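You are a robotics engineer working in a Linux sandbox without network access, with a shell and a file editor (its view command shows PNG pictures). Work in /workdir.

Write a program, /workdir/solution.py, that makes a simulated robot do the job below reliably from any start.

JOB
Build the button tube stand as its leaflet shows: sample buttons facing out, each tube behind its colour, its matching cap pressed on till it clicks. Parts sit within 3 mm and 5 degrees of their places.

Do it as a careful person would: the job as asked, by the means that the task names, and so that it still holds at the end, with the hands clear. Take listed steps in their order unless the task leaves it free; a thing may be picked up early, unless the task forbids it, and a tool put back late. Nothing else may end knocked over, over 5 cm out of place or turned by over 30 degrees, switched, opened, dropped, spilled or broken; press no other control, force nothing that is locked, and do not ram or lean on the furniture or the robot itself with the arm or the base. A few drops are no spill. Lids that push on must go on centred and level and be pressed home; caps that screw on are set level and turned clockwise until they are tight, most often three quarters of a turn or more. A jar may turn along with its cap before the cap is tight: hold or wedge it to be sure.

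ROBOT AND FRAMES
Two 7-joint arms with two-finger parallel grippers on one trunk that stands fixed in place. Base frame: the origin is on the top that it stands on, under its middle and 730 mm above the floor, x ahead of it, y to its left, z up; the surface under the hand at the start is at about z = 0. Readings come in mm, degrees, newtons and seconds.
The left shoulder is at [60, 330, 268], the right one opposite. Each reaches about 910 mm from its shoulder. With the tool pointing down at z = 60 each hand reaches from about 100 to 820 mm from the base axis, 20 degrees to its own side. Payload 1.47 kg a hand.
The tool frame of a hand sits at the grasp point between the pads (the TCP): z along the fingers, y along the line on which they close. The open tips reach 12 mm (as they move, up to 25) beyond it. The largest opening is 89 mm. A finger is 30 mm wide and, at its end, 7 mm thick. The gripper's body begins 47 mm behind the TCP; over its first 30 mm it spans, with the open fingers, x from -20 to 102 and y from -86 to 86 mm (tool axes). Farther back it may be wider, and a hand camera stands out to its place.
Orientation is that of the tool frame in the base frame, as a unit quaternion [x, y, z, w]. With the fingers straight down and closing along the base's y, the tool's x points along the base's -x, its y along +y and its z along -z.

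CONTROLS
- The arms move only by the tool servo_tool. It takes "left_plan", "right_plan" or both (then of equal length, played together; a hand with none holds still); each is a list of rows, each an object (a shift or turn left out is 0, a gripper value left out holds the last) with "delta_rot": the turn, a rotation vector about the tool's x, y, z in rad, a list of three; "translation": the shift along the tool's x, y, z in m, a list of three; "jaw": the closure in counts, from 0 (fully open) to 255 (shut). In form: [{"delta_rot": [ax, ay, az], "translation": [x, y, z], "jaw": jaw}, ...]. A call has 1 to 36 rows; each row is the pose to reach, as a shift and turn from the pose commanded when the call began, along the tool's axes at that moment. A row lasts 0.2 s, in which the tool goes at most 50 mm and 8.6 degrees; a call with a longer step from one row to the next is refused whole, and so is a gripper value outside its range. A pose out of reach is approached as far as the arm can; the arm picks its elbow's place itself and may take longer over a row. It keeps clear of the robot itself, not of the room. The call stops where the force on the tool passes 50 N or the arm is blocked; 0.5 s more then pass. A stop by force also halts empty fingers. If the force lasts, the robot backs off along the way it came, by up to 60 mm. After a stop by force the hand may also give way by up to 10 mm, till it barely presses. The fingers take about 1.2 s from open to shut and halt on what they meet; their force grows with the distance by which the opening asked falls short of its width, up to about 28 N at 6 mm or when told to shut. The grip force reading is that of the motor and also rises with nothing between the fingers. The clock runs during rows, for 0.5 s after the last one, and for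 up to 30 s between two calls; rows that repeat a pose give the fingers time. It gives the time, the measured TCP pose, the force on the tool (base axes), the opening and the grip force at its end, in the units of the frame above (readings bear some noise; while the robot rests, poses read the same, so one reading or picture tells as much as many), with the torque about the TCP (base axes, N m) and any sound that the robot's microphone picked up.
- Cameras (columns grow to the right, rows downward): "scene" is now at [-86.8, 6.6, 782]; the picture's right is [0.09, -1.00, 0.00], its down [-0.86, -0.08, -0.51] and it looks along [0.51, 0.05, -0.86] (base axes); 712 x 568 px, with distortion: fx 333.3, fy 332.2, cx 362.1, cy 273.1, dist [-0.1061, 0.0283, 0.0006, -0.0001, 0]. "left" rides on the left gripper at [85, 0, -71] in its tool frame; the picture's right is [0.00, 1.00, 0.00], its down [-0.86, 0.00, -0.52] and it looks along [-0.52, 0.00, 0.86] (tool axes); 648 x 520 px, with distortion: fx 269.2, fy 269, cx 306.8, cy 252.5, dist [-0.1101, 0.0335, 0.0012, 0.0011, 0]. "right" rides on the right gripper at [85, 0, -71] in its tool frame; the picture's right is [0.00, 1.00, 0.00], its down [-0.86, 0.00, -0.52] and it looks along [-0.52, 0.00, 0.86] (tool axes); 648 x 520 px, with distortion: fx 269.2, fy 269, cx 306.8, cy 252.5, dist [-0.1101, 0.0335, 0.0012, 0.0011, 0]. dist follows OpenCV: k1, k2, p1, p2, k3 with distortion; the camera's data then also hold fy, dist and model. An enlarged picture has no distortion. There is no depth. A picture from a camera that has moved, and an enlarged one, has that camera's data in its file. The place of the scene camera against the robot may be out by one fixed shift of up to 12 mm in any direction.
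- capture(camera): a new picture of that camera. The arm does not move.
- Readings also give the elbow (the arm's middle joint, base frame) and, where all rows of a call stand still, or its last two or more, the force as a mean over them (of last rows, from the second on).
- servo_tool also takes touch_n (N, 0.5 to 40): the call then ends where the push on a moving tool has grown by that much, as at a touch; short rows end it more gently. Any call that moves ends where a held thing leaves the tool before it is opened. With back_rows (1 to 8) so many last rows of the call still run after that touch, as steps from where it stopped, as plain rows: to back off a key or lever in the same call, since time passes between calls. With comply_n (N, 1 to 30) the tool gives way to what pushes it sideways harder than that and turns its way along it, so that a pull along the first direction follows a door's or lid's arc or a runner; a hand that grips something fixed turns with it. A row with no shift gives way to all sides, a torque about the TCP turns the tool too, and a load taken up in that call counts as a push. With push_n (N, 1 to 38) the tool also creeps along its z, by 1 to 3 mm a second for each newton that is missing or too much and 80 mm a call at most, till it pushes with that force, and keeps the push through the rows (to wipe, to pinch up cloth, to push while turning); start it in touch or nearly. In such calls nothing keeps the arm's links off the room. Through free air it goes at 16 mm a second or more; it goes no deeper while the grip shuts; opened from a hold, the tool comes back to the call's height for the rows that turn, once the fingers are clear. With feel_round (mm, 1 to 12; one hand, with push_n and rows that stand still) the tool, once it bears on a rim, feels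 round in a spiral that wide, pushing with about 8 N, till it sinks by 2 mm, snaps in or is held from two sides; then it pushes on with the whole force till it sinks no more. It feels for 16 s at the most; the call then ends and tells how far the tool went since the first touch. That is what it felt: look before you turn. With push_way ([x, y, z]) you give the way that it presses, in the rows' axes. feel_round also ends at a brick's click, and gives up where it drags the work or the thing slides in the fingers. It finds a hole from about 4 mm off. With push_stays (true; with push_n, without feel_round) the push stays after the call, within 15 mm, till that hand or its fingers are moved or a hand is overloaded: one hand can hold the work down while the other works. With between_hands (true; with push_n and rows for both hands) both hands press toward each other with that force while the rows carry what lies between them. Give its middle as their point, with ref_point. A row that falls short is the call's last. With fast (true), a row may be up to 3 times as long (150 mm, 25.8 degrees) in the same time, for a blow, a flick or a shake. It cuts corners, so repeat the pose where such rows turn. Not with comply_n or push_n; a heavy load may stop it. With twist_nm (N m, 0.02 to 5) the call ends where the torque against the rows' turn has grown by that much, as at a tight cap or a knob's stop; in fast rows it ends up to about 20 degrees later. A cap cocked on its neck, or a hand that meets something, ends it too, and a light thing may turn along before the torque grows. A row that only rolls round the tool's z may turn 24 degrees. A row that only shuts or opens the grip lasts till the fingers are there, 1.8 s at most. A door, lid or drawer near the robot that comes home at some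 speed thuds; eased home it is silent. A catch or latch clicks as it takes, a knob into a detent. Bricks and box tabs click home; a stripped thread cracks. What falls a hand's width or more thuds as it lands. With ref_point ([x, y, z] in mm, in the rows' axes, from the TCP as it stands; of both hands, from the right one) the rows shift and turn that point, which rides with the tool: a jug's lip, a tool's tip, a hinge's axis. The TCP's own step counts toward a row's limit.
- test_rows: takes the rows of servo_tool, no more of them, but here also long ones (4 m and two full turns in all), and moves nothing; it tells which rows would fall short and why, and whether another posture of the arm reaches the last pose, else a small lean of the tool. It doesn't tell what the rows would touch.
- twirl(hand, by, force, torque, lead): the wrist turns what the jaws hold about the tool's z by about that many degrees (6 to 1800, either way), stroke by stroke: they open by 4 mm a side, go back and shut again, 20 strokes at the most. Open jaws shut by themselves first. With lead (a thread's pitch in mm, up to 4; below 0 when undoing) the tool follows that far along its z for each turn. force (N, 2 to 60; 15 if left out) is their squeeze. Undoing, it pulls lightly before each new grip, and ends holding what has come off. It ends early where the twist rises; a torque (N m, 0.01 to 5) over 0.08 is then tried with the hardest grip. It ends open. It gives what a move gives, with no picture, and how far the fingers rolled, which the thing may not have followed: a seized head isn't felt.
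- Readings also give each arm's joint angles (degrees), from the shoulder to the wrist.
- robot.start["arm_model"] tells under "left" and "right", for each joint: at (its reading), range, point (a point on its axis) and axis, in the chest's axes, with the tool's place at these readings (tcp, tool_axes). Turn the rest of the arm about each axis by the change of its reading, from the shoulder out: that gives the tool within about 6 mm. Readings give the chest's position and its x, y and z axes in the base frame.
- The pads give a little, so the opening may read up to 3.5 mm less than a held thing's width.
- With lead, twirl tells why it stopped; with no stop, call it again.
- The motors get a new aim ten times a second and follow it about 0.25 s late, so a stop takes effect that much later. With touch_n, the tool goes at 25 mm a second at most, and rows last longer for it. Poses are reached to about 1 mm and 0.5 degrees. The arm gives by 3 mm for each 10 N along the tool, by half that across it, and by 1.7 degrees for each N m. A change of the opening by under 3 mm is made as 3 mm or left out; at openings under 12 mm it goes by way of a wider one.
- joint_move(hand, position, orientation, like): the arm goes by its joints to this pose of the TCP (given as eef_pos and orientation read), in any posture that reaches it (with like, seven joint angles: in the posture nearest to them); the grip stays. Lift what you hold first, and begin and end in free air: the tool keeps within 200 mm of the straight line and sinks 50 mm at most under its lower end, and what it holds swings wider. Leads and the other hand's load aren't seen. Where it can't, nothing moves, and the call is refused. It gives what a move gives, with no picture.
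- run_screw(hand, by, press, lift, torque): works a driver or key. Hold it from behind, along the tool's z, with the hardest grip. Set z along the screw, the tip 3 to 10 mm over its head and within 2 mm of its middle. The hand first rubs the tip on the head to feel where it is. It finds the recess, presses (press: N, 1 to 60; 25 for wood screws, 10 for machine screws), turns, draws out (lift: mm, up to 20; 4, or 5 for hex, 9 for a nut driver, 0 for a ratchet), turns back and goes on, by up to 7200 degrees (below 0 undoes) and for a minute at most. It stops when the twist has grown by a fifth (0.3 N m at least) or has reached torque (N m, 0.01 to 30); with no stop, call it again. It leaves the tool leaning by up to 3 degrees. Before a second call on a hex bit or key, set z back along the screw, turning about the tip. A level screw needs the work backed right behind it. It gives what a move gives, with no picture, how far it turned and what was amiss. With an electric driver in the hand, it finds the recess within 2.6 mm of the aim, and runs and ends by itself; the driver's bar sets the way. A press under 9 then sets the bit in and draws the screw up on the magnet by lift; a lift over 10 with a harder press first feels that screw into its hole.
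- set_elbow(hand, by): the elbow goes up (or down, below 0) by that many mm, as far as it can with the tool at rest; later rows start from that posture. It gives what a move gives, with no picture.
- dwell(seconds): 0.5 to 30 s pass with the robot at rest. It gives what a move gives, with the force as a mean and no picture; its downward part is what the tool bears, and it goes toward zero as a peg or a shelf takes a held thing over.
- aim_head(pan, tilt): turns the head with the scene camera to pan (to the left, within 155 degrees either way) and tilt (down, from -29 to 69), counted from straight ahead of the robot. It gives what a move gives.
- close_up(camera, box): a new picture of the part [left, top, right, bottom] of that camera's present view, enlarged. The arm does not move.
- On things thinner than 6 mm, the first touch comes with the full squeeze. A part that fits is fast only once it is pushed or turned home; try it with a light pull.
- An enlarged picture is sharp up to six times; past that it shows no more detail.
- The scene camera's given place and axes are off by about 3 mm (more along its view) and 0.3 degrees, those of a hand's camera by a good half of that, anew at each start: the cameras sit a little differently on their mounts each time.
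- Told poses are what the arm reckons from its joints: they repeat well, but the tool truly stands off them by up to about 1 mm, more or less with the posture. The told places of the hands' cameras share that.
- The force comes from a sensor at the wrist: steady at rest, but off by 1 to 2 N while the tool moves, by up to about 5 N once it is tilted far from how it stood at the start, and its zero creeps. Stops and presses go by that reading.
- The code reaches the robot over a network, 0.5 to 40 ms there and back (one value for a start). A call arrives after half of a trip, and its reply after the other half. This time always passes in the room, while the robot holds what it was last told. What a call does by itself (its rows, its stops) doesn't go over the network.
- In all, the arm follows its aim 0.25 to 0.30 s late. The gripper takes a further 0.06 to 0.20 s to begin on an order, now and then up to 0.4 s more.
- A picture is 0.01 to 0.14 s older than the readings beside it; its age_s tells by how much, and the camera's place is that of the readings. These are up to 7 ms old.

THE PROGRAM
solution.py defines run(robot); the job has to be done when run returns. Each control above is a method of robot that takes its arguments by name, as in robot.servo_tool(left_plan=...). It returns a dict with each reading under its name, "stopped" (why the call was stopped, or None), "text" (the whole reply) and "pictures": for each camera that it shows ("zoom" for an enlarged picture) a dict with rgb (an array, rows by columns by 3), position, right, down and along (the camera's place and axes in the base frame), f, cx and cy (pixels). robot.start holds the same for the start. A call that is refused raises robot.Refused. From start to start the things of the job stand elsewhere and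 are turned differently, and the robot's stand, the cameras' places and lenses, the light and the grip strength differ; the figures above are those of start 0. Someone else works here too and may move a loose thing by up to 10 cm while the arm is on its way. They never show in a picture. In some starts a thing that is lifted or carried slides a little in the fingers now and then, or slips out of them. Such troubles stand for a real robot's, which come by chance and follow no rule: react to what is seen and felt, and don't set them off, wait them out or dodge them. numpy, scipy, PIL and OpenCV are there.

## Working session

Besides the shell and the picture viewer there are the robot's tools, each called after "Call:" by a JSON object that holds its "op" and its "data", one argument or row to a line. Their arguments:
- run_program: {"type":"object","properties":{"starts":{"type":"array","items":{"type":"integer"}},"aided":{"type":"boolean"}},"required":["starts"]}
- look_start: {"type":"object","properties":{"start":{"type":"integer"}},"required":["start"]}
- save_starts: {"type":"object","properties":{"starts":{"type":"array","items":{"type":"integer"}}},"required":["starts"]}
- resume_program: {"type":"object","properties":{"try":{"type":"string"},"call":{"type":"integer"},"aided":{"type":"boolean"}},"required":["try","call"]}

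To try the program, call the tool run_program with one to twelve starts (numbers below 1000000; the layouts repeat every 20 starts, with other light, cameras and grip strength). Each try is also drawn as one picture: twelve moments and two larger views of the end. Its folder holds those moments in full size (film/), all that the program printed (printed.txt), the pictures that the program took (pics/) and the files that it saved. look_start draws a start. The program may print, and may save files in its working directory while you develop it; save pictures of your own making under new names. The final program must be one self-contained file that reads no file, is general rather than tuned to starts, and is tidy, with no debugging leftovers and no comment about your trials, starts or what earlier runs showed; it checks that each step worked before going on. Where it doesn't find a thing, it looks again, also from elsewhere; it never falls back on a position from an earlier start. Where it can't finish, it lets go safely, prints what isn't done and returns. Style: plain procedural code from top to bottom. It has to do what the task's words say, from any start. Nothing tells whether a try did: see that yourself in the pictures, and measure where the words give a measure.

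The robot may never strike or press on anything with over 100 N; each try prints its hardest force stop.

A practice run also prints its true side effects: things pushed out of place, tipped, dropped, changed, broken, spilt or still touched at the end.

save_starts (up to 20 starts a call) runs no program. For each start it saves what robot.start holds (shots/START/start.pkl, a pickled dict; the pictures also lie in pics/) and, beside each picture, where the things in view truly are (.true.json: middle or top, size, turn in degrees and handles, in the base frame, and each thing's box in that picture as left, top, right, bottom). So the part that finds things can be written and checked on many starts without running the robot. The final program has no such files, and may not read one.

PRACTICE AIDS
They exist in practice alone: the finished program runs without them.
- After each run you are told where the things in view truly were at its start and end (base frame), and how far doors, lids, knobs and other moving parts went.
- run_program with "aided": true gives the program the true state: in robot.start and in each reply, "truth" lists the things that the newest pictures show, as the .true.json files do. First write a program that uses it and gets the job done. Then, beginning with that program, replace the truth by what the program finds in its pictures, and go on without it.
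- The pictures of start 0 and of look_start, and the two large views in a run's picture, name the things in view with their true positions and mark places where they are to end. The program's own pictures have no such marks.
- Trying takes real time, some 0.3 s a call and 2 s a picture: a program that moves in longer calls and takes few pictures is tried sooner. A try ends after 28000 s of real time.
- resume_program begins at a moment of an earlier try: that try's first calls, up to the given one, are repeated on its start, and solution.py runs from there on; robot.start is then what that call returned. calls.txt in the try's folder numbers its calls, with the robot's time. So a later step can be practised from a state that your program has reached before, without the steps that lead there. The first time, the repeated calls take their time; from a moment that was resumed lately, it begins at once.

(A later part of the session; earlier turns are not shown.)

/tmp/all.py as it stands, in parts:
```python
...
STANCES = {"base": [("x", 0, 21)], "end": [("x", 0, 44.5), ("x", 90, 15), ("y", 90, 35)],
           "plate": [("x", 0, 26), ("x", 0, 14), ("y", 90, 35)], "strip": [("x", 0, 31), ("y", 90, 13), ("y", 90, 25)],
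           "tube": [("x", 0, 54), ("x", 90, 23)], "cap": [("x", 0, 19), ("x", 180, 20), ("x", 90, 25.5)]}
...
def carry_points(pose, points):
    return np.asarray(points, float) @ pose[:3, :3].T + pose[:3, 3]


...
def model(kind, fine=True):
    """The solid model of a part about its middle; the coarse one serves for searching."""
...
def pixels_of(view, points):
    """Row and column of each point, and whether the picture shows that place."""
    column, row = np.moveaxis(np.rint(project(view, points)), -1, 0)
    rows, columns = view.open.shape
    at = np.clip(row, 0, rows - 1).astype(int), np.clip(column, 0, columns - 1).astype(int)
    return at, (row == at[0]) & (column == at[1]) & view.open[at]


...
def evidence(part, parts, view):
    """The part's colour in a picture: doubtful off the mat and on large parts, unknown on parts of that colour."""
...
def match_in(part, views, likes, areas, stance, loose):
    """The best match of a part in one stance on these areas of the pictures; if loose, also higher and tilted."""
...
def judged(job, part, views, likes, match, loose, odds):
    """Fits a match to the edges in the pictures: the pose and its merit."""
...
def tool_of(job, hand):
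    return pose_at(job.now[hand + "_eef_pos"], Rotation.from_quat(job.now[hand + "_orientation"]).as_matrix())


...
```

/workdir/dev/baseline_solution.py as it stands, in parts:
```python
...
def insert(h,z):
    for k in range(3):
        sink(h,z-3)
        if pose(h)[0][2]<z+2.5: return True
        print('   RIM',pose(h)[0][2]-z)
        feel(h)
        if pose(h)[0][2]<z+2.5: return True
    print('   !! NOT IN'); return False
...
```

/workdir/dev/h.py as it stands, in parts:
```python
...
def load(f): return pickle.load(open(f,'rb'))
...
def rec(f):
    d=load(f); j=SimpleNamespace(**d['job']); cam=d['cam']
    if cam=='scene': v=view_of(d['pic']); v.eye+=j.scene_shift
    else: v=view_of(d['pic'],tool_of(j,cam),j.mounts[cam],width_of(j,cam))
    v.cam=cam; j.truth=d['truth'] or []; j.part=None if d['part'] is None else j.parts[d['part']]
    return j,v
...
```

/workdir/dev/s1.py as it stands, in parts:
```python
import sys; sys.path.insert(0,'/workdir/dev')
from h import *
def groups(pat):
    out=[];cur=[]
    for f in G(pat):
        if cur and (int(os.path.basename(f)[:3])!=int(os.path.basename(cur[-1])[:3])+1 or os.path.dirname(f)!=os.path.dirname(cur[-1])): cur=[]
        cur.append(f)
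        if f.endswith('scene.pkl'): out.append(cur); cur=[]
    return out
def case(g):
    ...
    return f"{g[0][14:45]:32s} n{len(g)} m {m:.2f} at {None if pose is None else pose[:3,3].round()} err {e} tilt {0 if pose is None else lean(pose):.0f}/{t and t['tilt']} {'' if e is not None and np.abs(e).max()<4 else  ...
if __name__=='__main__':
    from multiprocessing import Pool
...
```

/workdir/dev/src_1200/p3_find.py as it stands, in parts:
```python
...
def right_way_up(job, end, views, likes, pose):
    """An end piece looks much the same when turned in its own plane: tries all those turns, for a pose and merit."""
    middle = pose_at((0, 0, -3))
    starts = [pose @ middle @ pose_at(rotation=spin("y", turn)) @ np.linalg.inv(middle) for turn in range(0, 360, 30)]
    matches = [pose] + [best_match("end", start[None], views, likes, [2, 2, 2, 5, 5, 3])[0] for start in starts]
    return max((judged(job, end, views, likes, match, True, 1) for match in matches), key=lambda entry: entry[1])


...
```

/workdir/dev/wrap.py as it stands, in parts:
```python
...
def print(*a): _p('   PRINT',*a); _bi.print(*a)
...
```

View /workdir/v.png

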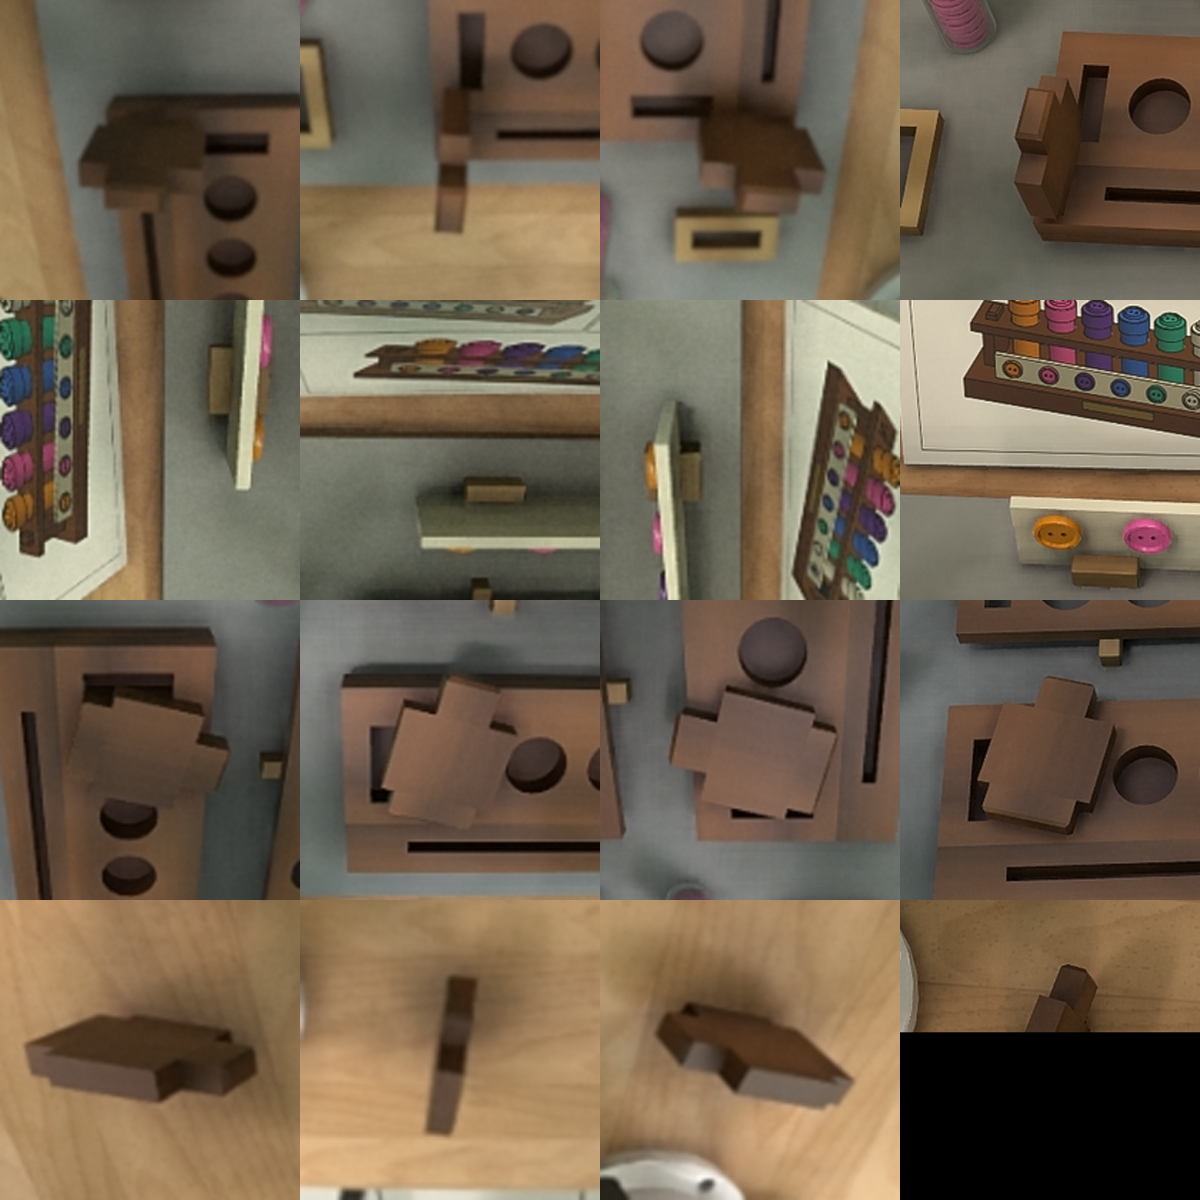

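```bash
cd /workdir && cat > dev/s5.py <<'E'
import sys; sys.path.insert(0,'/workdir/dev')
from s1 import *
def rims(view,part):
    marks=np.zeros(view.open.shape,np.uint8)
    e=model(part.kind).edges
    pts=carry_points(part.pose,np.concatenate([e[:,0]+k*e[:,1] for k in (-3,-1,1,3)]))
    at,seen=pixels_of(view,pts); marks[at[0][seen],at[1][seen]]=1
    r=max(1,round(3*view.focal[0]/np.linalg.norm(view.eye-part.pose[:3,3])))
    return cv2.dilate(marks,np.ones((2*r+1,2*r+1)))>0
def one5(g):
    j,views,t=case(g); p=j.part; p.stray=True
    likes=[evidence(p,j.parts,v) for v in views]; wb=[evidence(p,j.parts[1:],v) for v in views]
    areas=[l*(o<0) for l,o in zip(wb,likes)]
    nov=[np.where(rims(v,j.base),-1,l) for v,l in zip(views,wb)]
    out=f"{g[0][14:32]} true {t['centre']} {t['tilt']}"
    for name,L in (('plain',wb),('novel',nov)):
        out+='\n   '+name
        for ax,an,hh in STANCES['end']:
            m=match_in(p,views,L,areas,(ax,an,hh+24),False)
            pose,me=judged(j,p,views,wb,m,True,1)
            if pose is not None: out+=f" | {me:.2f} e{(pose[:3,3]-t['centre']).round()}"
    return out
if __name__=='__main__':
    from multiprocessing import Pool
    gs=[]
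    for pat in sys.argv[1:]:
        for g in groups(pat):
            j,_=rec(g[-1])
            if j.part is None or j.part.seated or j.part.kind!='end': continue
            T=[t for f in g for t in (load(f)['truth'] or []) if t['name']=='end piece']
            on=[t for t in T if t['centre'][2]>36 and abs(t['centre'][1]-j.base.pose[1,3])<172 and abs(t['centre'][0]-j.base.pose[0,3])<50 and t['centre'][2] not in (55,56,57)]
            if on and (len(g)==5 or np.linalg.norm(np.subtract(on[0]['centre'],tool_of(rec(g[1])[0],rec(g[1])[1].cam)[:3,3])[:2])<130): gs.append(g)
    with Pool(2) as P:
        for r in P.imap(one5,gs): print(r,flush=True)
E
time python dev/s5.py '040_start*/*end_piece_relocate*' '025_start2[17]/*end_piece_relocate*'
```

```text
040_start55/027_en true [211.0, 160.0, 69.0] 0
   plain | 0.62 e[ 1.  0. -1.] | 0.31 e[ 11.  -8. -31.] | 0.48 e[ 10.   0. -10.]
   novel | 0.62 e[ 1.  0. -1.] | 0.25 e[ 38. -40. -28.] | 0.47 e[ 10.   0. -10.]
040_start55/031_en true [211.0, 160.0, 69.0] 0
   plain | 0.55 e[ 1. -1.  1.] | 0.33 e[ 63. -38. -28.] | 0.41 e[10. -1. -8.]
   novel | 0.55 e[ 1. -1.  1.] | 0.22 e[  57. -181.  -30.] | 0.36 e[-4. -0. -9.]
040_start55/040_en true [211.0, 160.0, 69.0] 0
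   plain | 0.62 e[ 1. -0. -1.] | 0.31 e[ 11.  -7. -31.] | 0.48 e[10. -0. -9.]
   novel | 0.61 e[ 1. -0. -1.] | 0.26 e[ 37. -28. -29.] | 0.48 e[10. -0. -9.]
040_start55/044_en true [211.0, 160.0, 69.0] 0
   plain | 0.49 e[ 1. -0.  0.] | 0.38 e[  23. -204.  -30.] | 0.38 e[10.  0. -8.]
   novel | 0.49 e[ 1. -0. -0.] | 0.30 e[ 56. -27. -29.] | 0.35 e[  6.   1. -10.]
040_start60/063_en true [220.0, -124.0, 39.0] 90
   plain | 0.32 e[ 30. -30.  29.] | 0.53 e[-0.  0. -0.] | 0.30 e[38. -1. 19.]
   novel | 0.31 e[ 30. -12.  30.] | 0.52 e[-0.  0. -0.] | 0.26 e[38. -9. 20.]
040_start60/068_en true [220.0, -124.0, 39.0] 90
   plain | 0.28 e[ 24. -29.  31.] | 0.53 e[-0.  0. -1.] | 0.30 e[36.  1. 20.]
   novel | 0.34 e[ 30. -13.  30.] | 0.53 e[-0.  0. -1.] | 0.24 e[13.  2. 20.]
040_start62/063_en true [214.0, 162.0, 69.0] 0
   plain | 0.61 e[-1. -0. -0.] | 0.31 e[  7.  -8. -29.] | 0.46 e[ 8. -1. -9.]
   novel | 0.61 e[-1. -0. -0.] | 0.31 e[  8. -15. -30.] | 0.46 e[  8.  -1. -10.]
040_start62/067_en true [214.0, 162.0, 69.0] 0
   plain | 0.53 e[ 0.  1. -1.] | 0.33 e[  51. -297.  -30.] | 0.40 e[-4.  2. -9.]
   novel | 0.52 e[ 0.  1. -1.] | 0.28 e[ 50. -52. -30.] | 0.39 e[ 1.  2. -9.]
040_start62/086_en true [214.0, 162.0, 69.0] 0
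   plain | 0.52 e[ 1.  1. -1.] | 0.34 e[  57. -298.  -30.] | 0.40 e[ 0.  2. -9.]
   novel | 0.51 e[ 1.  1. -1.] | 0.30 e[ 50. -40. -30.] | 0.37 e[ 2.  2. -9.]
040_start63/012_en true [262.0, 123.0, 39.0] 90
   plain | 0.30 e[-11.  31.  31.] | 0.30 e[-7.  5.  0.] | 0.28 e[ -57. -100.   21.]
   novel | 0.23 e[ 2. 22. 31.] | 0.44 e[ 0.  1. -0.] | 0.21 e[-15.  18.  19.]
040_start63/016_en true [262.0, 123.0, 39.0] 90
   plain | 0.32 e[  -9. -273.   29.] | 0.33 e[   4. -256.    1.] | 0.29 e[  -8. -252.   20.]
   novel | 0.24 e[ 6. 26. 31.] | 0.28 e[-1. -2.  1.] | 0.26 e[21.  4. 20.]
040_start63/029_en true [262.0, 123.0, 39.0] 90
   plain | 0.33 e[ -10. -273.   29.] | 0.35 e[   4. -257.    1.] | 0.29 e[  -2. -246.   20.]
   novel | 0.29 e[ 4. 21. 31.] | 0.34 e[   3. -257.    1.] | 0.22 e[ 23. -45.  21.]
040_start64/011_en true [209.0, 155.0, 69.0] 0
   plain | 0.40 e[ 2. -1. -1.] | 0.33 e[ 12. -10. -30.] | 0.39 e[10. -1. -9.]
   novel | 0.41 e[ 1. -4. -0.] | 0.31 e[  5. -18. -30.] | 0.37 e[11. -5. -9.]
040_start64/015_en true [209.0, 155.0, 69.0] 0
   plain | 0.52 e[2. 1. 1.] | 0.33 e[  62. -280.  -31.] | 0.40 e[ 4.  1. -9.]
   novel | 0.52 e[2. 1. 1.] | 0.28 e[  56. -290.  -29.] | 0.39 e[-1.  1. -9.]
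040_start64/020_en true [209.0, 155.0, 69.0] 0
   plain | 0.47 e[-1. -2. -1.] | 0.32 e[ 11.  -8. -30.] | 0.43 e[  7.  -3. -11.]
   novel | 0.47 e[-2. -2. -0.] | 0.28 e[ 30. -14. -30.] | 0.43 e[  7.  -3. -11.]
040_start64/024_en true [209.0, 155.0, 69.0] 0
   plain | 0.49 e[-0. -0. -0.] | 0.33 e[  59. -288.  -30.] | 0.40 e[ 7.  0. -9.]
   novel | 0.49 e[-0. -0. -0.] | 0.27 e[  55. -277.  -30.] | 0.40 e[ 7.  0. -9.]
040_start64/029_en true [209.0, 155.0, 69.0] 0
   plain | 0.49 e[-2. -2.  0.] | 0.32 e[ 11.  -9. -30.] | 0.42 e[  7.  -2. -11.]
   novel | 0.48 e[-2. -2.  0.] | 0.29 e[ 23. -30. -30.] | 0.41 e[  7.  -2. -10.]
025_start21/012_en true [271.0, -79.0, 39.0] 90
   plain | 0.34 e[32. -3. 29.] | 0.56 e[ 1.  0. -0.] | 0.31 e[33. -5. 20.]
   novel | 0.30 e[32. -8. 29.] | 0.56 e[ 1.  0. -0.] | 0.29 e[ 32. -10.  21.]
025_start21/016_en true [271.0, -79.0, 39.0] 90
   plain | 0.35 e[ 32. -25.  30.] | 0.58 e[ 1.  0. -0.] | 0.32 e[34. -5. 20.]
   novel | 0.29 e[ 48. -23.  30.] | 0.58 e[ 1.  0. -0.] | 0.31 e[33. -1. 20.]
025_start21/025_en true [271.0, -79.0, 39.0] 90
   plain | 0.35 e[ 28. -25.  30.] | 0.58 e[1. 0. 0.] | 0.34 e[39. -2. 21.]
   novel | 0.31 e[32. -6. 30.] | 0.58 e[1. 0. 0.] | 0.31 e[42. -4. 20.]
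025_start21/030_en true [271.0, -79.0, 39.0] 90
   plain | 0.38 e[ -3. -28.  29.] | 0.56 e[ 1.  0. -1.] | 0.30 e[  7. -23.  20.]
   novel | 0.38 e[  3. -28.  29.] | 0.56 e[ 1.  0. -1.] | 0.26 e[ 11. -24.  19.]
025_start27/012_en true [273.0, -8.0, 39.0] 90
   plain | 0.28 e[ 32. -10.  30.] | 0.48 e[ 1. -0.  1.] | 0.28 e[30. -7. 20.]
   novel | 0.25 e[27. -5. 29.] | 0.28 e[5. 2. 0.] | 0.26 e[ 28. -12.  21.]
025_start27/016_en true [273.0, -8.0, 39.0] 90
   plain | 0.31 e[48.  9. 29.] | 0.34 e[ 48. -18.   1.] | 0.34 e[ 33. -18.  19.]
   novel | 0.26 e[ 46. -32.  30.] | 0.26 e[ 41. -33.   0.] | 0.30 e[ 31. -13.  20.]
025_start27/025_en true [273.0, -8.0, 39.0] 90
   plain | 0.30 e[34. -2. 30.] | 0.36 e[   9. -260.    0.] | 0.34 e[ 34. -17.  19.]
   novel | 0.28 e[29. -5. 30.] | 0.25 e[ 42. -32.   1.] | 0.31 e[ 28. -12.  20.]
025_start27/030_en true [273.0, -8.0, 39.0] 90
   plain | 0.28 e[18. 14. 30.] | 0.48 e[ 1. -0.  0.] | 0.27 e[ 6. 23. 20.]
   novel | 0.25 e[30. -6. 30.] | 0.48 e[ 1. -0.  0.] | 0.24 e[21.  8. 21.]
real	2m18.625s
user	4m26.351s
sys	0m0.840s
```

```bash
cd /workdir && wc -l src/* && cat src/p0_head* src/p1_geom* src/p2_view*
```

```text
   63 src/p0_head.py
  185 src/p1_geom.py
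  205 src/p2_view.py
  153 src/p3_find.py
  153 src/p4_move.py
  147 src/p5_look.py
  338 src/p6_pick.py
  131 src/p7_place.py
   67 src/p8_run.py
 1442 total
"""Builds the button tube stand as its leaflet shows.

Every part is found by matching a solid model of it to the camera pictures, taken
with a grip that is clear of its neighbours, measured again in the hand beside its
place, set in by touch and checked. Lengths are in mm, angles in degrees; a pose is
a 4 x 4 matrix in the base frame.
"""
from functools import lru_cache
from itertools import product
from types import SimpleNamespace

import cv2
import numpy as np
from scipy.ndimage import gaussian_filter1d
from scipy.optimize import linear_sum_assignment
from scipy.spatial.transform import Rotation

# The kit. A part's x points to the back of the stand, its y to the left, its z up.
COLOURS = ("blue", "purple", "pink", "orange", "black", "white", "teal")  # in the leaflet's order
HUES = {"blue": 218, "purple": 266, "pink": 326, "orange": 32, "teal": 165, "white": 65, "brown": 20}
COMMON = ("brown", "orange", "white", "black", "teal")  # colours that the room round the mat may have too
MAT = 9.0  # height of the mat
ROW = np.arange(-120.0, 121.0, 40.0)  # y of the wells, the holes and the sample buttons
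ROUND, LONG = ("tube", "cap"), ("base", "plate", "strip")
SIZES = {"base": (100, 344, 24), "end": (52, 12, 71), "plate": (52, 344, 10),
         "strip": (6, 280, 44), "tube": (28, 28, 90), "cap": (33, 33, 20)}
RESTS = {"end": ((60, 32, 12), [0]), "plate": ((70, 10, 12), [-100, 100]),  # the blocks that hold a part at first:
         "strip": ((28, 30, 12), [-100, 100])}  # their size and their y

# How a part may rest, first as it is laid out: the axis and the angle of its turn, the height of its middle.
STANCES = {"base": [("x", 0, 21)], "end": [("x", 0, 44.5), ("x", 90, 15), ("y", 90, 35)],
           "plate": [("x", 0, 26), ("x", 0, 14), ("y", 90, 35)], "strip": [("x", 0, 31), ("y", 90, 13), ("y", 90, 25)],
           "tube": [("x", 0, 54), ("x", 90, 23)], "cap": [("x", 0, 19), ("x", 180, 20), ("x", 90, 25.5)]}
ON_BASE = ("x", 90, 39)  # the stance of an end piece that lies on the base
FOUND = {"base": 0.4, "end": 0.4, "plate": 0.4, "strip": 0.35, "tube": 0.3, "cap": 0.35}  # least merit in a search
SEEN = {"base": 0.5, "end": 0.6, "plate": 0.5, "strip": 0.5, "tube": 0.42, "cap": 0.5}  # least support from close by
HOME = {"end": 2.5, "plate": 2.5, "strip": 2.5, "tube": 3, "cap": 4.3}  # felt this near its seat, a part is down

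# How each part is handled: the grasp point on it, the headings of the hand over it, its width and
# the opening round it, how deep it goes into its seat, and from where the hand looks at that seat.
HANDLING = {
    "end": SimpleNamespace(point=(0, 0, 31), headings=(0, 180), width=12, opening=40, depth=13, aside=(-42, 0)),
    "plate": SimpleNamespace(point=(0, 0, 13), headings=(90, 270), width=52, opening=68, depth=19, aside=(70, 0)),
    "strip": SimpleNamespace(point=(-2.15, 0, 25), headings=(90, 270), width=10.3, opening=30, depth=14,
                             aside=(-22, 0)),
    "tube": SimpleNamespace(point=(0, 0, 46), headings=range(0, 360, 15), width=28, opening=42, depth=64,
                            aside=(0, 42)),
    "cap": SimpleNamespace(point=(0, 0, 16.5), headings=range(0, 360, 15), width=33, opening=44, depth=12,
                           aside=(0, 42)),
}

# The robot.
SIDE = {"left": 1, "right": -1}
OTHER = {"left": "right", "right": "left"}
WRIST = (0, 0, -246.7)  # in the tool frame
CAMERA_PLACE = np.array([85.0, 0.0, -71.0])  # in the tool frame
CAMERA_AXES = np.array([[0, 1, 0], [-0.8559, 0, -0.5171], [-0.5171, 0, 0.8559]])
WORK_AREA = np.array([[0, -720], [600, 720]])  # two corners
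ACROSS = (390, 130, -130, -390)  # where the hands look from to see the whole kit, to the left of its middle
TRAVEL = 155.0  # an empty hand this high passes over the whole kit
FREE_AIR = (345, 0, 260)  # a place high over the table, in reach of both hands
HOVER = 35.0  # the last look at a part is from this far behind its grip


# ---------------------------------------------------------------- geometry

def spin(axis, degrees):
    return Rotation.from_rotvec(np.multiply.outer(degrees, np.eye(3)["xyz".index(axis)]), degrees=True).as_matrix()


def pose_at(position=(0, 0, 0), rotation=np.eye(3)):
    pose = np.eye(4)
    pose[:3, :3], pose[:3, 3] = rotation, position
    return pose


def shifted(pose, shift):
    return pose_at(pose[:3, 3] + shift, pose[:3, :3])


def at_height(pose, height):
    return shifted(pose, (0, 0, height - pose[2, 3]))


def gap(first, second):
    """The distance and the angle between two poses."""
    turn = Rotation.from_matrix(first[:3, :3].T @ second[:3, :3])
    return np.linalg.norm(first[:3, 3] - second[:3, 3]), np.degrees(turn.magnitude())


def level_axes(poses):
    """Upright axes whose y lies under the pose's y."""
    return spin("z", np.degrees(np.arctan2(-poses[..., 0, 1], poses[..., 1, 1])))


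def carry_points(pose, points):
    return np.asarray(points, float) @ pose[:3, :3].T + pose[:3, 3]


def unit(vectors):
    return vectors / (np.linalg.norm(vectors, axis=-1, keepdims=True) + 1e-9)


def lean(pose, up=1):
    """The angle by which a pose's z is off the vertical (up=-1: off straight down)."""
    return np.degrees(np.arccos(np.clip(up * pose[2, 2], -1, 1)))


def oblong(x, y, at=(0, 0)):
    return np.array([[1, 1], [-1, 1], [-1, -1], [1, -1]]) * [x / 2, y / 2] + at


def circle(diameter, corners, at=(0, 0)):
    angles = np.arange(corners) * 2 * np.pi / corners
    return np.c_[np.cos(angles), np.sin(angles)] * diameter / 2 + at


def spread_over(length, step):
    count = max(1, round(length / step))
    return (np.arange(count) + 0.5) * length / count


def prism(outline, low, high, step, frame=np.eye(4), hole=False):
    """A convex solid as its faces (normal, offset) and points on its edges.

    An edge point holds its place, its direction, the normals of its two faces and
    the way out of the solid. A hole has only its upper rim, with one face.
    """
    corners = np.c_[outline, np.zeros(len(outline))]
    runs = np.roll(corners, -1, 0) - corners
    up = np.array([0.0, 0.0, 1.0])
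    sides = np.cross(unit(runs), up)
    edges = []
    for corner, run, side, before in zip(corners, runs, sides, np.roll(sides, 1, 0)):
        way = unit(run)
        for along in spread_over(np.linalg.norm(run), step):
            point = corner + along * way
            if hole:
                edges.append([point + high * up, way, up, 0 * up, -side])
            else:
                edges.append([point + high * up, way, up, side, side + up])
                edges.append([point + low * up, way, -up, side, side - up])
        if not hole:
            edges += [[corner + (low + z) * up, up, before, side, before + side]
                      for z in spread_over(high - low, step)]
    edges = np.array(edges) @ frame[:3, :3].T
    edges[:, 0] += frame[:3, 3]
    normals = np.vstack([sides, up, -up]) @ frame[:3, :3].T
    offsets = np.r_[(sides * corners).sum(1), high, -low] + normals @ frame[:3, 3]
    return edges, None if hole else (normals, offsets)


def joined(pieces):
    return SimpleNamespace(edges=np.vstack([edges for edges, _ in pieces]),
                           solids=[solid for _, solid in pieces if solid])


@lru_cache(None)
def model(kind, fine=True):
    """The solid model of a part about its middle; the coarse one serves for searching."""
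    x, y, z = SIZES[kind]
    step = (8 if kind in LONG else 2.5) * (1 if fine else 3)
    corners = 24 if fine else 8 if kind in LONG else 12
    beneath = pose_at(rotation=spin("y", 180))

    def solid(outline, low, high, frame=np.eye(4)):
        return prism(outline, low, high, step, frame)

    def rim(outline, height, frame=np.eye(4)):
        return prism(outline, 0, height, step, frame, hole=True)

    if kind == "base":
        holes = [circle(29.6, corners, (12, at)) for at in ROW] + [oblong(6.7, 280.9, (-34, 0))]
        holes += [oblong(40.6, 12.6, (12, at)) for at in (-153, 153)]
        return joined([solid(oblong(x, y), -12, 12)] + [rim(hole, 12) for hole in holes])
    if kind == "plate":
        holes = [circle(29.6, corners, (0, at)) for at in ROW]
        holes += [oblong(24.6, 12.6, (0, at)) for at in (-153, 153)]
        rims = [rim(hole, 5, face) for hole in holes for face in (np.eye(4), beneath)]
        return joined([solid(oblong(x, y), -5, 5)] + rims)
    if kind == "end":
        return joined([solid(oblong(x, y), -23, 17), solid(oblong(40, y), -35.5, -23),
                       solid(oblong(24, y), 17, 33.5)])
    if kind == "strip":
        front = pose_at((0, 0, 5), spin("y", -90))
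        buttons = [circle(20, corners, (0, at)) for at in ROW]
        return joined([solid(oblong(x, y), -22, 22)]
                      + [solid(button, 3, 7, front) if fine else rim(button, 5, front) for button in buttons])
    if kind == "tube":
        glass = solid(circle(28, corners), -44, 45)[0], None
        details = [glass, rim(circle(15.6, corners), 43.2), rim(circle(18.2, corners), 44.2)]
        return joined([solid(circle(22.6, corners), -41, 44)] + details * fine)
    details = [solid(circle(21.4, corners), 7, 11), rim(circle(31, corners), 7), rim(circle(29, corners), 9.4, beneath)]
    return joined([solid(circle(33, corners), -9.4, 5.5)] + details * fine)


@lru_cache(None)
def outside(size, is_round=False):
    """Points all over a block or an upright cylinder."""
    x, y, z = (np.linspace(-length / 2, length / 2, int(length / 12) + 2) for length in size)
    ground = circle(size[0], 16) if is_round else list(product(x, y))
    return np.array([(*place, height) for place in ground for height in z])


def body(kind):
    return outside(SIZES[kind], kind in ROUND)


def lowest_point(kind, pose):
    return carry_points(pose, model(kind).edges[:, 0])[:, 2].min()


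def tip_reach(opening):
    return np.interp(opening, [0, 26, 47, 68, 89], [24, 24, 22.8, 18.8, 11.7])


def hand_blocks(opening):
    """Blocks (x, y and z ranges in the tool frame) that hold the hand's side at +y."""
    pad, tip = opening / 2, tip_reach(opening)
    return [((-15, 15), (pad, pad + 7), (tip - 18, tip)),
            ((-15, 15), (pad, pad + 14), (tip - 41, tip - 7)),
            ((-18, 18), (pad, pad + 17), (tip - 53, tip - 39)),
            ((-18, 18), (pad / 2, pad + 36), (-47, tip - 53)),
            ((-22, 22), (0, 86), (-77, -46)),
            ((0, 104), (0, 25), (-77, -46)),
            ((-45, 45), (0, 86), (-260, -77))]


def block_model(blocks, step):
    return joined([prism(oblong(np.ptp(x), np.ptp(y), (np.mean(x), side * np.mean(y))), *z, step)
                   for x, y, z in blocks for side in (1, -1)])


def moved_solids(shape, pose, grow=0.0):
    return [(normals @ pose[:3, :3].T, offsets + grow + normals @ pose[:3, :3].T @ pose[:3, 3])
            for normals, offsets in shape.solids]


def hidden(eye, points, solids):
    """Which points lie in or behind one of the solids, as seen from the eye."""
    result = np.zeros(len(points), bool)
    for normals, offsets in solids:
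        speed = (points - eye) @ normals.T
        when = (offsets - normals @ eye) / np.where(speed == 0, 1e-9, speed)
        enter = np.where(speed < 0, when, 0).max(1)
        result |= enter < np.where(speed < 0, 1, np.minimum(when, 1)).min(1)
    return result


# ---------------------------------------------------------------- pictures

def view_of(picture, tool=None, mount=CAMERA_PLACE, opening=0):
    """A picture with its camera; a hand's camera is placed from the tool's position."""
    u, _, v = np.linalg.svd(np.array([picture[key] for key in ("right", "down", "along")], float))
    view = SimpleNamespace(
        axes=u @ v, eye=np.array(picture["position"], float), tool=None, hand=[], looks={},
        focal=np.array([picture["f"], picture.get("fy", picture["f"])]),
        centre=np.array([picture["cx"], picture["cy"]]), lens=np.array(picture.get("dist", [0.0] * 5), float),
        rgb=cv2.GaussianBlur(np.asarray(picture["rgb"], np.float32), (0, 0), 0.8))
    rows, columns = view.rgb.shape[:2]
    grid = np.dstack(np.meshgrid(np.arange(1.5, columns, 4), np.arange(1.5, rows, 4)))
    view.rays = rays(view, grid.reshape(-1, 2))
    view.grid = grid.shape[:2]
    if tool is not None:
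        view.tool = pose_at(tool[:3, 3], view.axes.T @ CAMERA_AXES)
        view.eye = carry_points(view.tool, mount)
        blocks = hand_blocks(opening)[:4] + [((-22, 38), (0, 86), (-77, -46))]
        view.hand = moved_solids(block_model(blocks, 50), view.tool, 1.0)
    view.open = ~covered(view, view.hand)
    view.grey, view.on_mat = mat_colour(view)
    return view


def mat_colour(view):
    """The grey of the mat as it is lit round each pixel, and how much mat lies round it."""
    small = cv2.resize(view.rgb, view.grid[::-1], interpolation=cv2.INTER_AREA) + 1
    places = on_level(view, view.rays, MAT)[:, :2]
    mat = ((places > WORK_AREA[0]) & (places < WORK_AREA[1])).all(1).reshape(view.grid)
    mat &= cv2.resize(view.open.astype(np.uint8), view.grid[::-1]) > 0
    pale = mat & (np.ptp(small, axis=2) < 0.2 * small.max(2)) & (small.max(2) > 45)
    grey = np.median(small[pale], axis=0) if pale.sum() > 100 else np.full(3, 130.0)
    ratio = small / grey
    mat &= (np.ptp(ratio, axis=2) < 0.08 * ratio.max(2)) & (np.abs(np.log(ratio.mean(2))) < 0.35)
    sums = cv2.GaussianBlur(np.dstack([small * mat[..., None], mat]).astype(np.float32), (0, 0), 9)
    sums = cv2.resize(sums, view.rgb.shape[1::-1])
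    return (sums[..., :3] + 0.02 * grey) / (sums[..., 3:] + 0.02), sums[..., 3]


def on_level(view, sights, heights):
    """Where lines of sight come down to those heights."""
    return view.eye + sights * ((heights - view.eye[2]) / np.minimum(sights[:, 2], -0.01))[:, None]


def project(view, points):
    seen = (points - view.eye) @ view.axes.T
    flat = seen[..., :2] / np.maximum(seen[..., 2:], 1)
    if view.lens.any():
        k1, k2, p1, p2, k3 = view.lens
        square = np.minimum((flat * flat).sum(-1, keepdims=True), 9)
        sideways = 2 * (flat @ [p2, p1])[..., None]
        flat = flat * (1 + square * (k1 + square * (k2 + square * k3)) + sideways) + square * [p2, p1]
    return flat * view.focal + view.centre


def rays(view, pixels):
    lens = np.array([[view.focal[0], 0, view.centre[0]], [0, view.focal[1], view.centre[1]], [0, 0, 1]])
    flat = cv2.undistortPointsIter(pixels[:, None].astype(float), lens, view.lens, None, None, (1, 12, 0))[:, 0]
    return unit(np.c_[flat, np.ones(len(flat))] @ view.axes)


def covered(view, solids):
    """The pixels that show one of the solids."""
    mask = hidden(view.eye, view.eye + 2000 * view.rays, solids).reshape(view.grid)
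    return cv2.resize(mask.astype(np.float32), view.rgb.shape[1::-1]) > 0.3


def pixels_of(view, points):
    """Row and column of each point, and whether the picture shows that place."""
    column, row = np.moveaxis(np.rint(project(view, points)), -1, 0)
    rows, columns = view.open.shape
    at = np.clip(row, 0, rows - 1).astype(int), np.clip(column, 0, columns - 1).astype(int)
    return at, (row == at[0]) & (column == at[1]) & view.open[at]


def ramp(value, zero, one):
    return np.clip((value - zero) / (one - zero), 0, 1)


def likeness(view, colour):
    """How much each pixel looks like that colour (0 to 1), judged against the grey mat."""
    if colour not in view.looks:
        hue, strength, light = cv2.split(cv2.cvtColor((view.rgb / view.grey).astype(np.float32), cv2.COLOR_RGB2HSV))
        off = np.abs((hue - HUES.get(colour, 0) + 180) % 360 - 180)
        if colour == "white":
            ivory = ramp(off, 55, 35) * ramp(strength, 0.025, 0.06) * ramp(light, 0.55, 0.8)
            like = np.maximum(0.8 * ivory, ramp(light, 1.1, 1.4)) * ramp(strength, 0.22, 0.14)
        elif colour == "black":
            like = ramp(light, 0.9, 0.55) * ramp(strength * light, 0.2, 0.12)
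        elif colour == "brown":
            like = ramp(off, 22, 12) * ramp(strength, 0.15, 0.28) * ramp(light, 1.7, 1.2)
        elif colour == "orange":
            like = ramp(off, 16, 8) * ramp(strength, 0.3, 0.58) * ramp(light, 0.45, 0.8)
        else:
            like = ramp(off, 30, 18) * ramp(strength, 0.1, 0.28) * ramp(light, 0.15, 0.3)
        view.looks[colour] = like
    return view.looks[colour]


# ---------------------------------------------------------------- matching models to pictures

def outline_score(shape, poses, view, like, reach):
    """For each pose: is the part's colour just inside its outline, and another just outside? (like < 0: unknown)"""
    point, way, first, second, out = np.moveaxis(shape.edges, 1, 0)
    eyes = np.einsum("nji,nj->ni", poses[:, :3, :3], view.eye - poses[:, :3, 3])
    pose, edge = np.nonzero((eyes @ first.T > (first * point).sum(1)) != (eyes @ second.T > (second * point).sum(1)))
    across = unit(np.cross(way[edge], point[edge] - eyes[pose]))
    across *= reach * np.sign(np.einsum("ni,ni->n", across, out[edge]))[:, None]
    turns = poses[pose, :3, :3]
    places = np.einsum("nij,nj->ni", turns, point[edge]) + poses[pose, :3, 3]
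    across = np.einsum("nij,nj->ni", turns, across)
    (inner, inner_seen), (outer, outer_seen) = pixels_of(view, places - across), pixels_of(view, places + across)
    inside, outside = view.rgb[inner], view.rgb[outer]
    contrast = ramp(np.abs(inside - outside).sum(1) / (inside + outside + 10).sum(1), 0.02, 0.14)
    seen = inner_seen & outer_seen & (like[inner] >= 0)
    merit = like[inner] * (0.2 + 0.8 * contrast) * (1 - 0.3 * np.maximum(like[outer], 0))
    return np.array([np.bincount(pose, merit * seen, len(poses)), np.bincount(pose, 0.4 + 0.6 * seen, len(poses))])


def jostled(poses, slack, dice, axes=None):
    """The poses, shifted along and turned about some of the axes (else their level ones) by about slack."""
    axes = level_axes(poses) if axes is None else axes
    noise = dice.normal(size=(len(poses), 6)) * slack * (dice.random((len(poses), 6)) < 0.6)
    shifts, turns = (axes @ noise[:, :3, None])[..., 0], (axes @ noise[:, 3:, None])[..., 0]
    result = poses.copy()
    result[:, :3, 3] += shifts
    result[:, :3, :3] = Rotation.from_rotvec(turns, degrees=True).as_matrix() @ poses[:, :3, :3]
    return result


def scores_of(kind, poses, views, likes, reach=1.5):
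    total, count = np.hstack([sum(outline_score(model(kind, False), batch, *both, reach) for both in zip(views, likes))
                              for batch in np.split(poses, range(500, len(poses), 500))])
    return total / count


def best_match(kind, guesses, views, likes, slack, axes=None):
    """Breeds the guessed poses toward the one that fits the pictures best: (pose, score)."""
    dice = np.random.default_rng(0)
    poses = guesses
    for reach, scale in ((4, 1), (4, 1), (3, 1), (3, 0.7), (3, 0.5), (2.5, 0.3), (2, 0.2), (1.5, 0.1), (1.5, 0)):
        scores = scores_of(kind, poses, views, likes, reach)
        poses = poses[np.argsort(-scores)[:max(8, int(50 * scale))]]
        young = jostled(np.repeat(poses, 400 // len(poses), 0), np.multiply(slack, scale), dice, axes)
        poses = np.concatenate([poses, young])
    return poses[0], scores.max()


def edge_offsets(shape, pose, view, others, reach):
    """Visible edge points, the way across each, how far off the picture's edge lies, its clearness and blur."""
    point, way, first, second, _ = np.moveaxis(shape.edges @ pose[:3, :3].T, 1, 0)
    point = point + pose[:3, 3]
    sight = unit(view.eye - point)
    faces = [(normal * sight).sum(1) > 0 for normal in (first, second)]
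    keep = np.where((first * second).sum(1) > 0.8, faces[0] != faces[1], faces[0] | faces[1])
    keep &= ~hidden(view.eye, point, moved_solids(shape, pose, -0.2) + others)
    point, across = point[keep], unit(np.cross(way, sight))[keep]
    pixel = np.linalg.norm(point - view.eye, axis=1) / view.focal[0]
    steps = np.linspace(-1, 1, 31)
    span = np.maximum(reach, 3 * pixel)
    track = project(view, point[:, None] + (span[:, None] * steps)[..., None] * across[:, None]).astype(np.float32)
    keep = ((track > 1) & (track < np.subtract(view.rgb.shape[1::-1], 2))).all((1, 2))
    if not keep.any():
        return point[keep], across[keep], span[keep], span[keep], span[keep]
    point, across, pixel, span, track = point[keep], across[keep], pixel[keep], span[keep], track[keep]
    colours = cv2.remap(view.rgb, track, None, cv2.INTER_CUBIC)
    slope = np.linalg.norm(gaussian_filter1d(colours, 1.2, axis=1, order=1, mode="nearest"), axis=2)
    slope *= (15 * pixel / span / (colours.mean((1, 2)) + 15))[:, None]
    peaks = (slope[:, 1:-1] > slope[:, :-2]) & (slope[:, 1:-1] >= slope[:, 2:])
    merit = peaks * np.sqrt(slope[:, 1:-1]) * np.exp(-1.5 * steps[1:-1] ** 2)
    best, index = merit.argmax(1) + 1, np.arange(len(point))
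    before, top, after = (slope[index, best + k] for k in (-1, 0, 1))
    offset = span * (steps[best] + np.clip((before - after) / np.minimum(before - 2 * top + after, -1e-9), -1, 1) / 30)
    return point, across, offset, peaks.any(1) * ramp(top, 0.015, 0.08), 0.3 + pixel


def edges_in(shape, pose, views, others, reach):
    found = [edge_offsets(shape, pose, view, others + view.hand, reach) for view in views]
    return [np.concatenate(column) for column in zip(*found)]


def support(shape, pose, views, others, normal=(0, 0, 0)):
    """The share of a model's edges that the pictures bear out; with a normal, of those that place it in that plane."""
    _, across, offset, clear, blur = edges_in(shape, pose, views, others, 1.5)
    weight = 1.1 - (across @ normal) ** 2
    return (weight * clear * np.exp(-(offset / blur / 0.7) ** 2)).sum() / (weight.sum() + 3)


def fit(shape, pose, views, others, slack, axes=np.eye(3), prior=None, reaches=(2.5, 1.8, 1.2, 0.8, 0.8)):
    """Moves a model onto the edges in the pictures, held to the prior by slack."""
    prior = pose if prior is None else prior
    both = np.kron(np.eye(2), axes)
    pull = both @ np.diag((np.maximum(slack, 1e-3) * np.repeat([1, np.pi / 180], 3)) ** -2.0) @ both.T
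    for reach in reaches:
        point, across, offset, clear, blur = edges_in(shape, pose, views, others, reach)
        slopes = np.c_[across, np.cross(point - pose[:3, 3], across)]
        back = np.r_[prior[:3, 3] - pose[:3, 3], Rotation.from_matrix(prior[:3, :3] @ pose[:3, :3].T).as_rotvec()]
        change = np.zeros(6)
        for tolerance in (reach, reach / 2, reach / 4, reach / 4):
            trust = slopes.T * clear / blur ** 2 / (1 + ((offset - slopes @ change) / tolerance) ** 2) / 4
            change = np.linalg.solve(trust @ slopes + pull, trust @ offset + pull @ back)
        pose = pose_at(pose[:3, 3] + change[:3], Rotation.from_rotvec(change[3:]).as_matrix() @ pose[:3, :3])
    return pose
```

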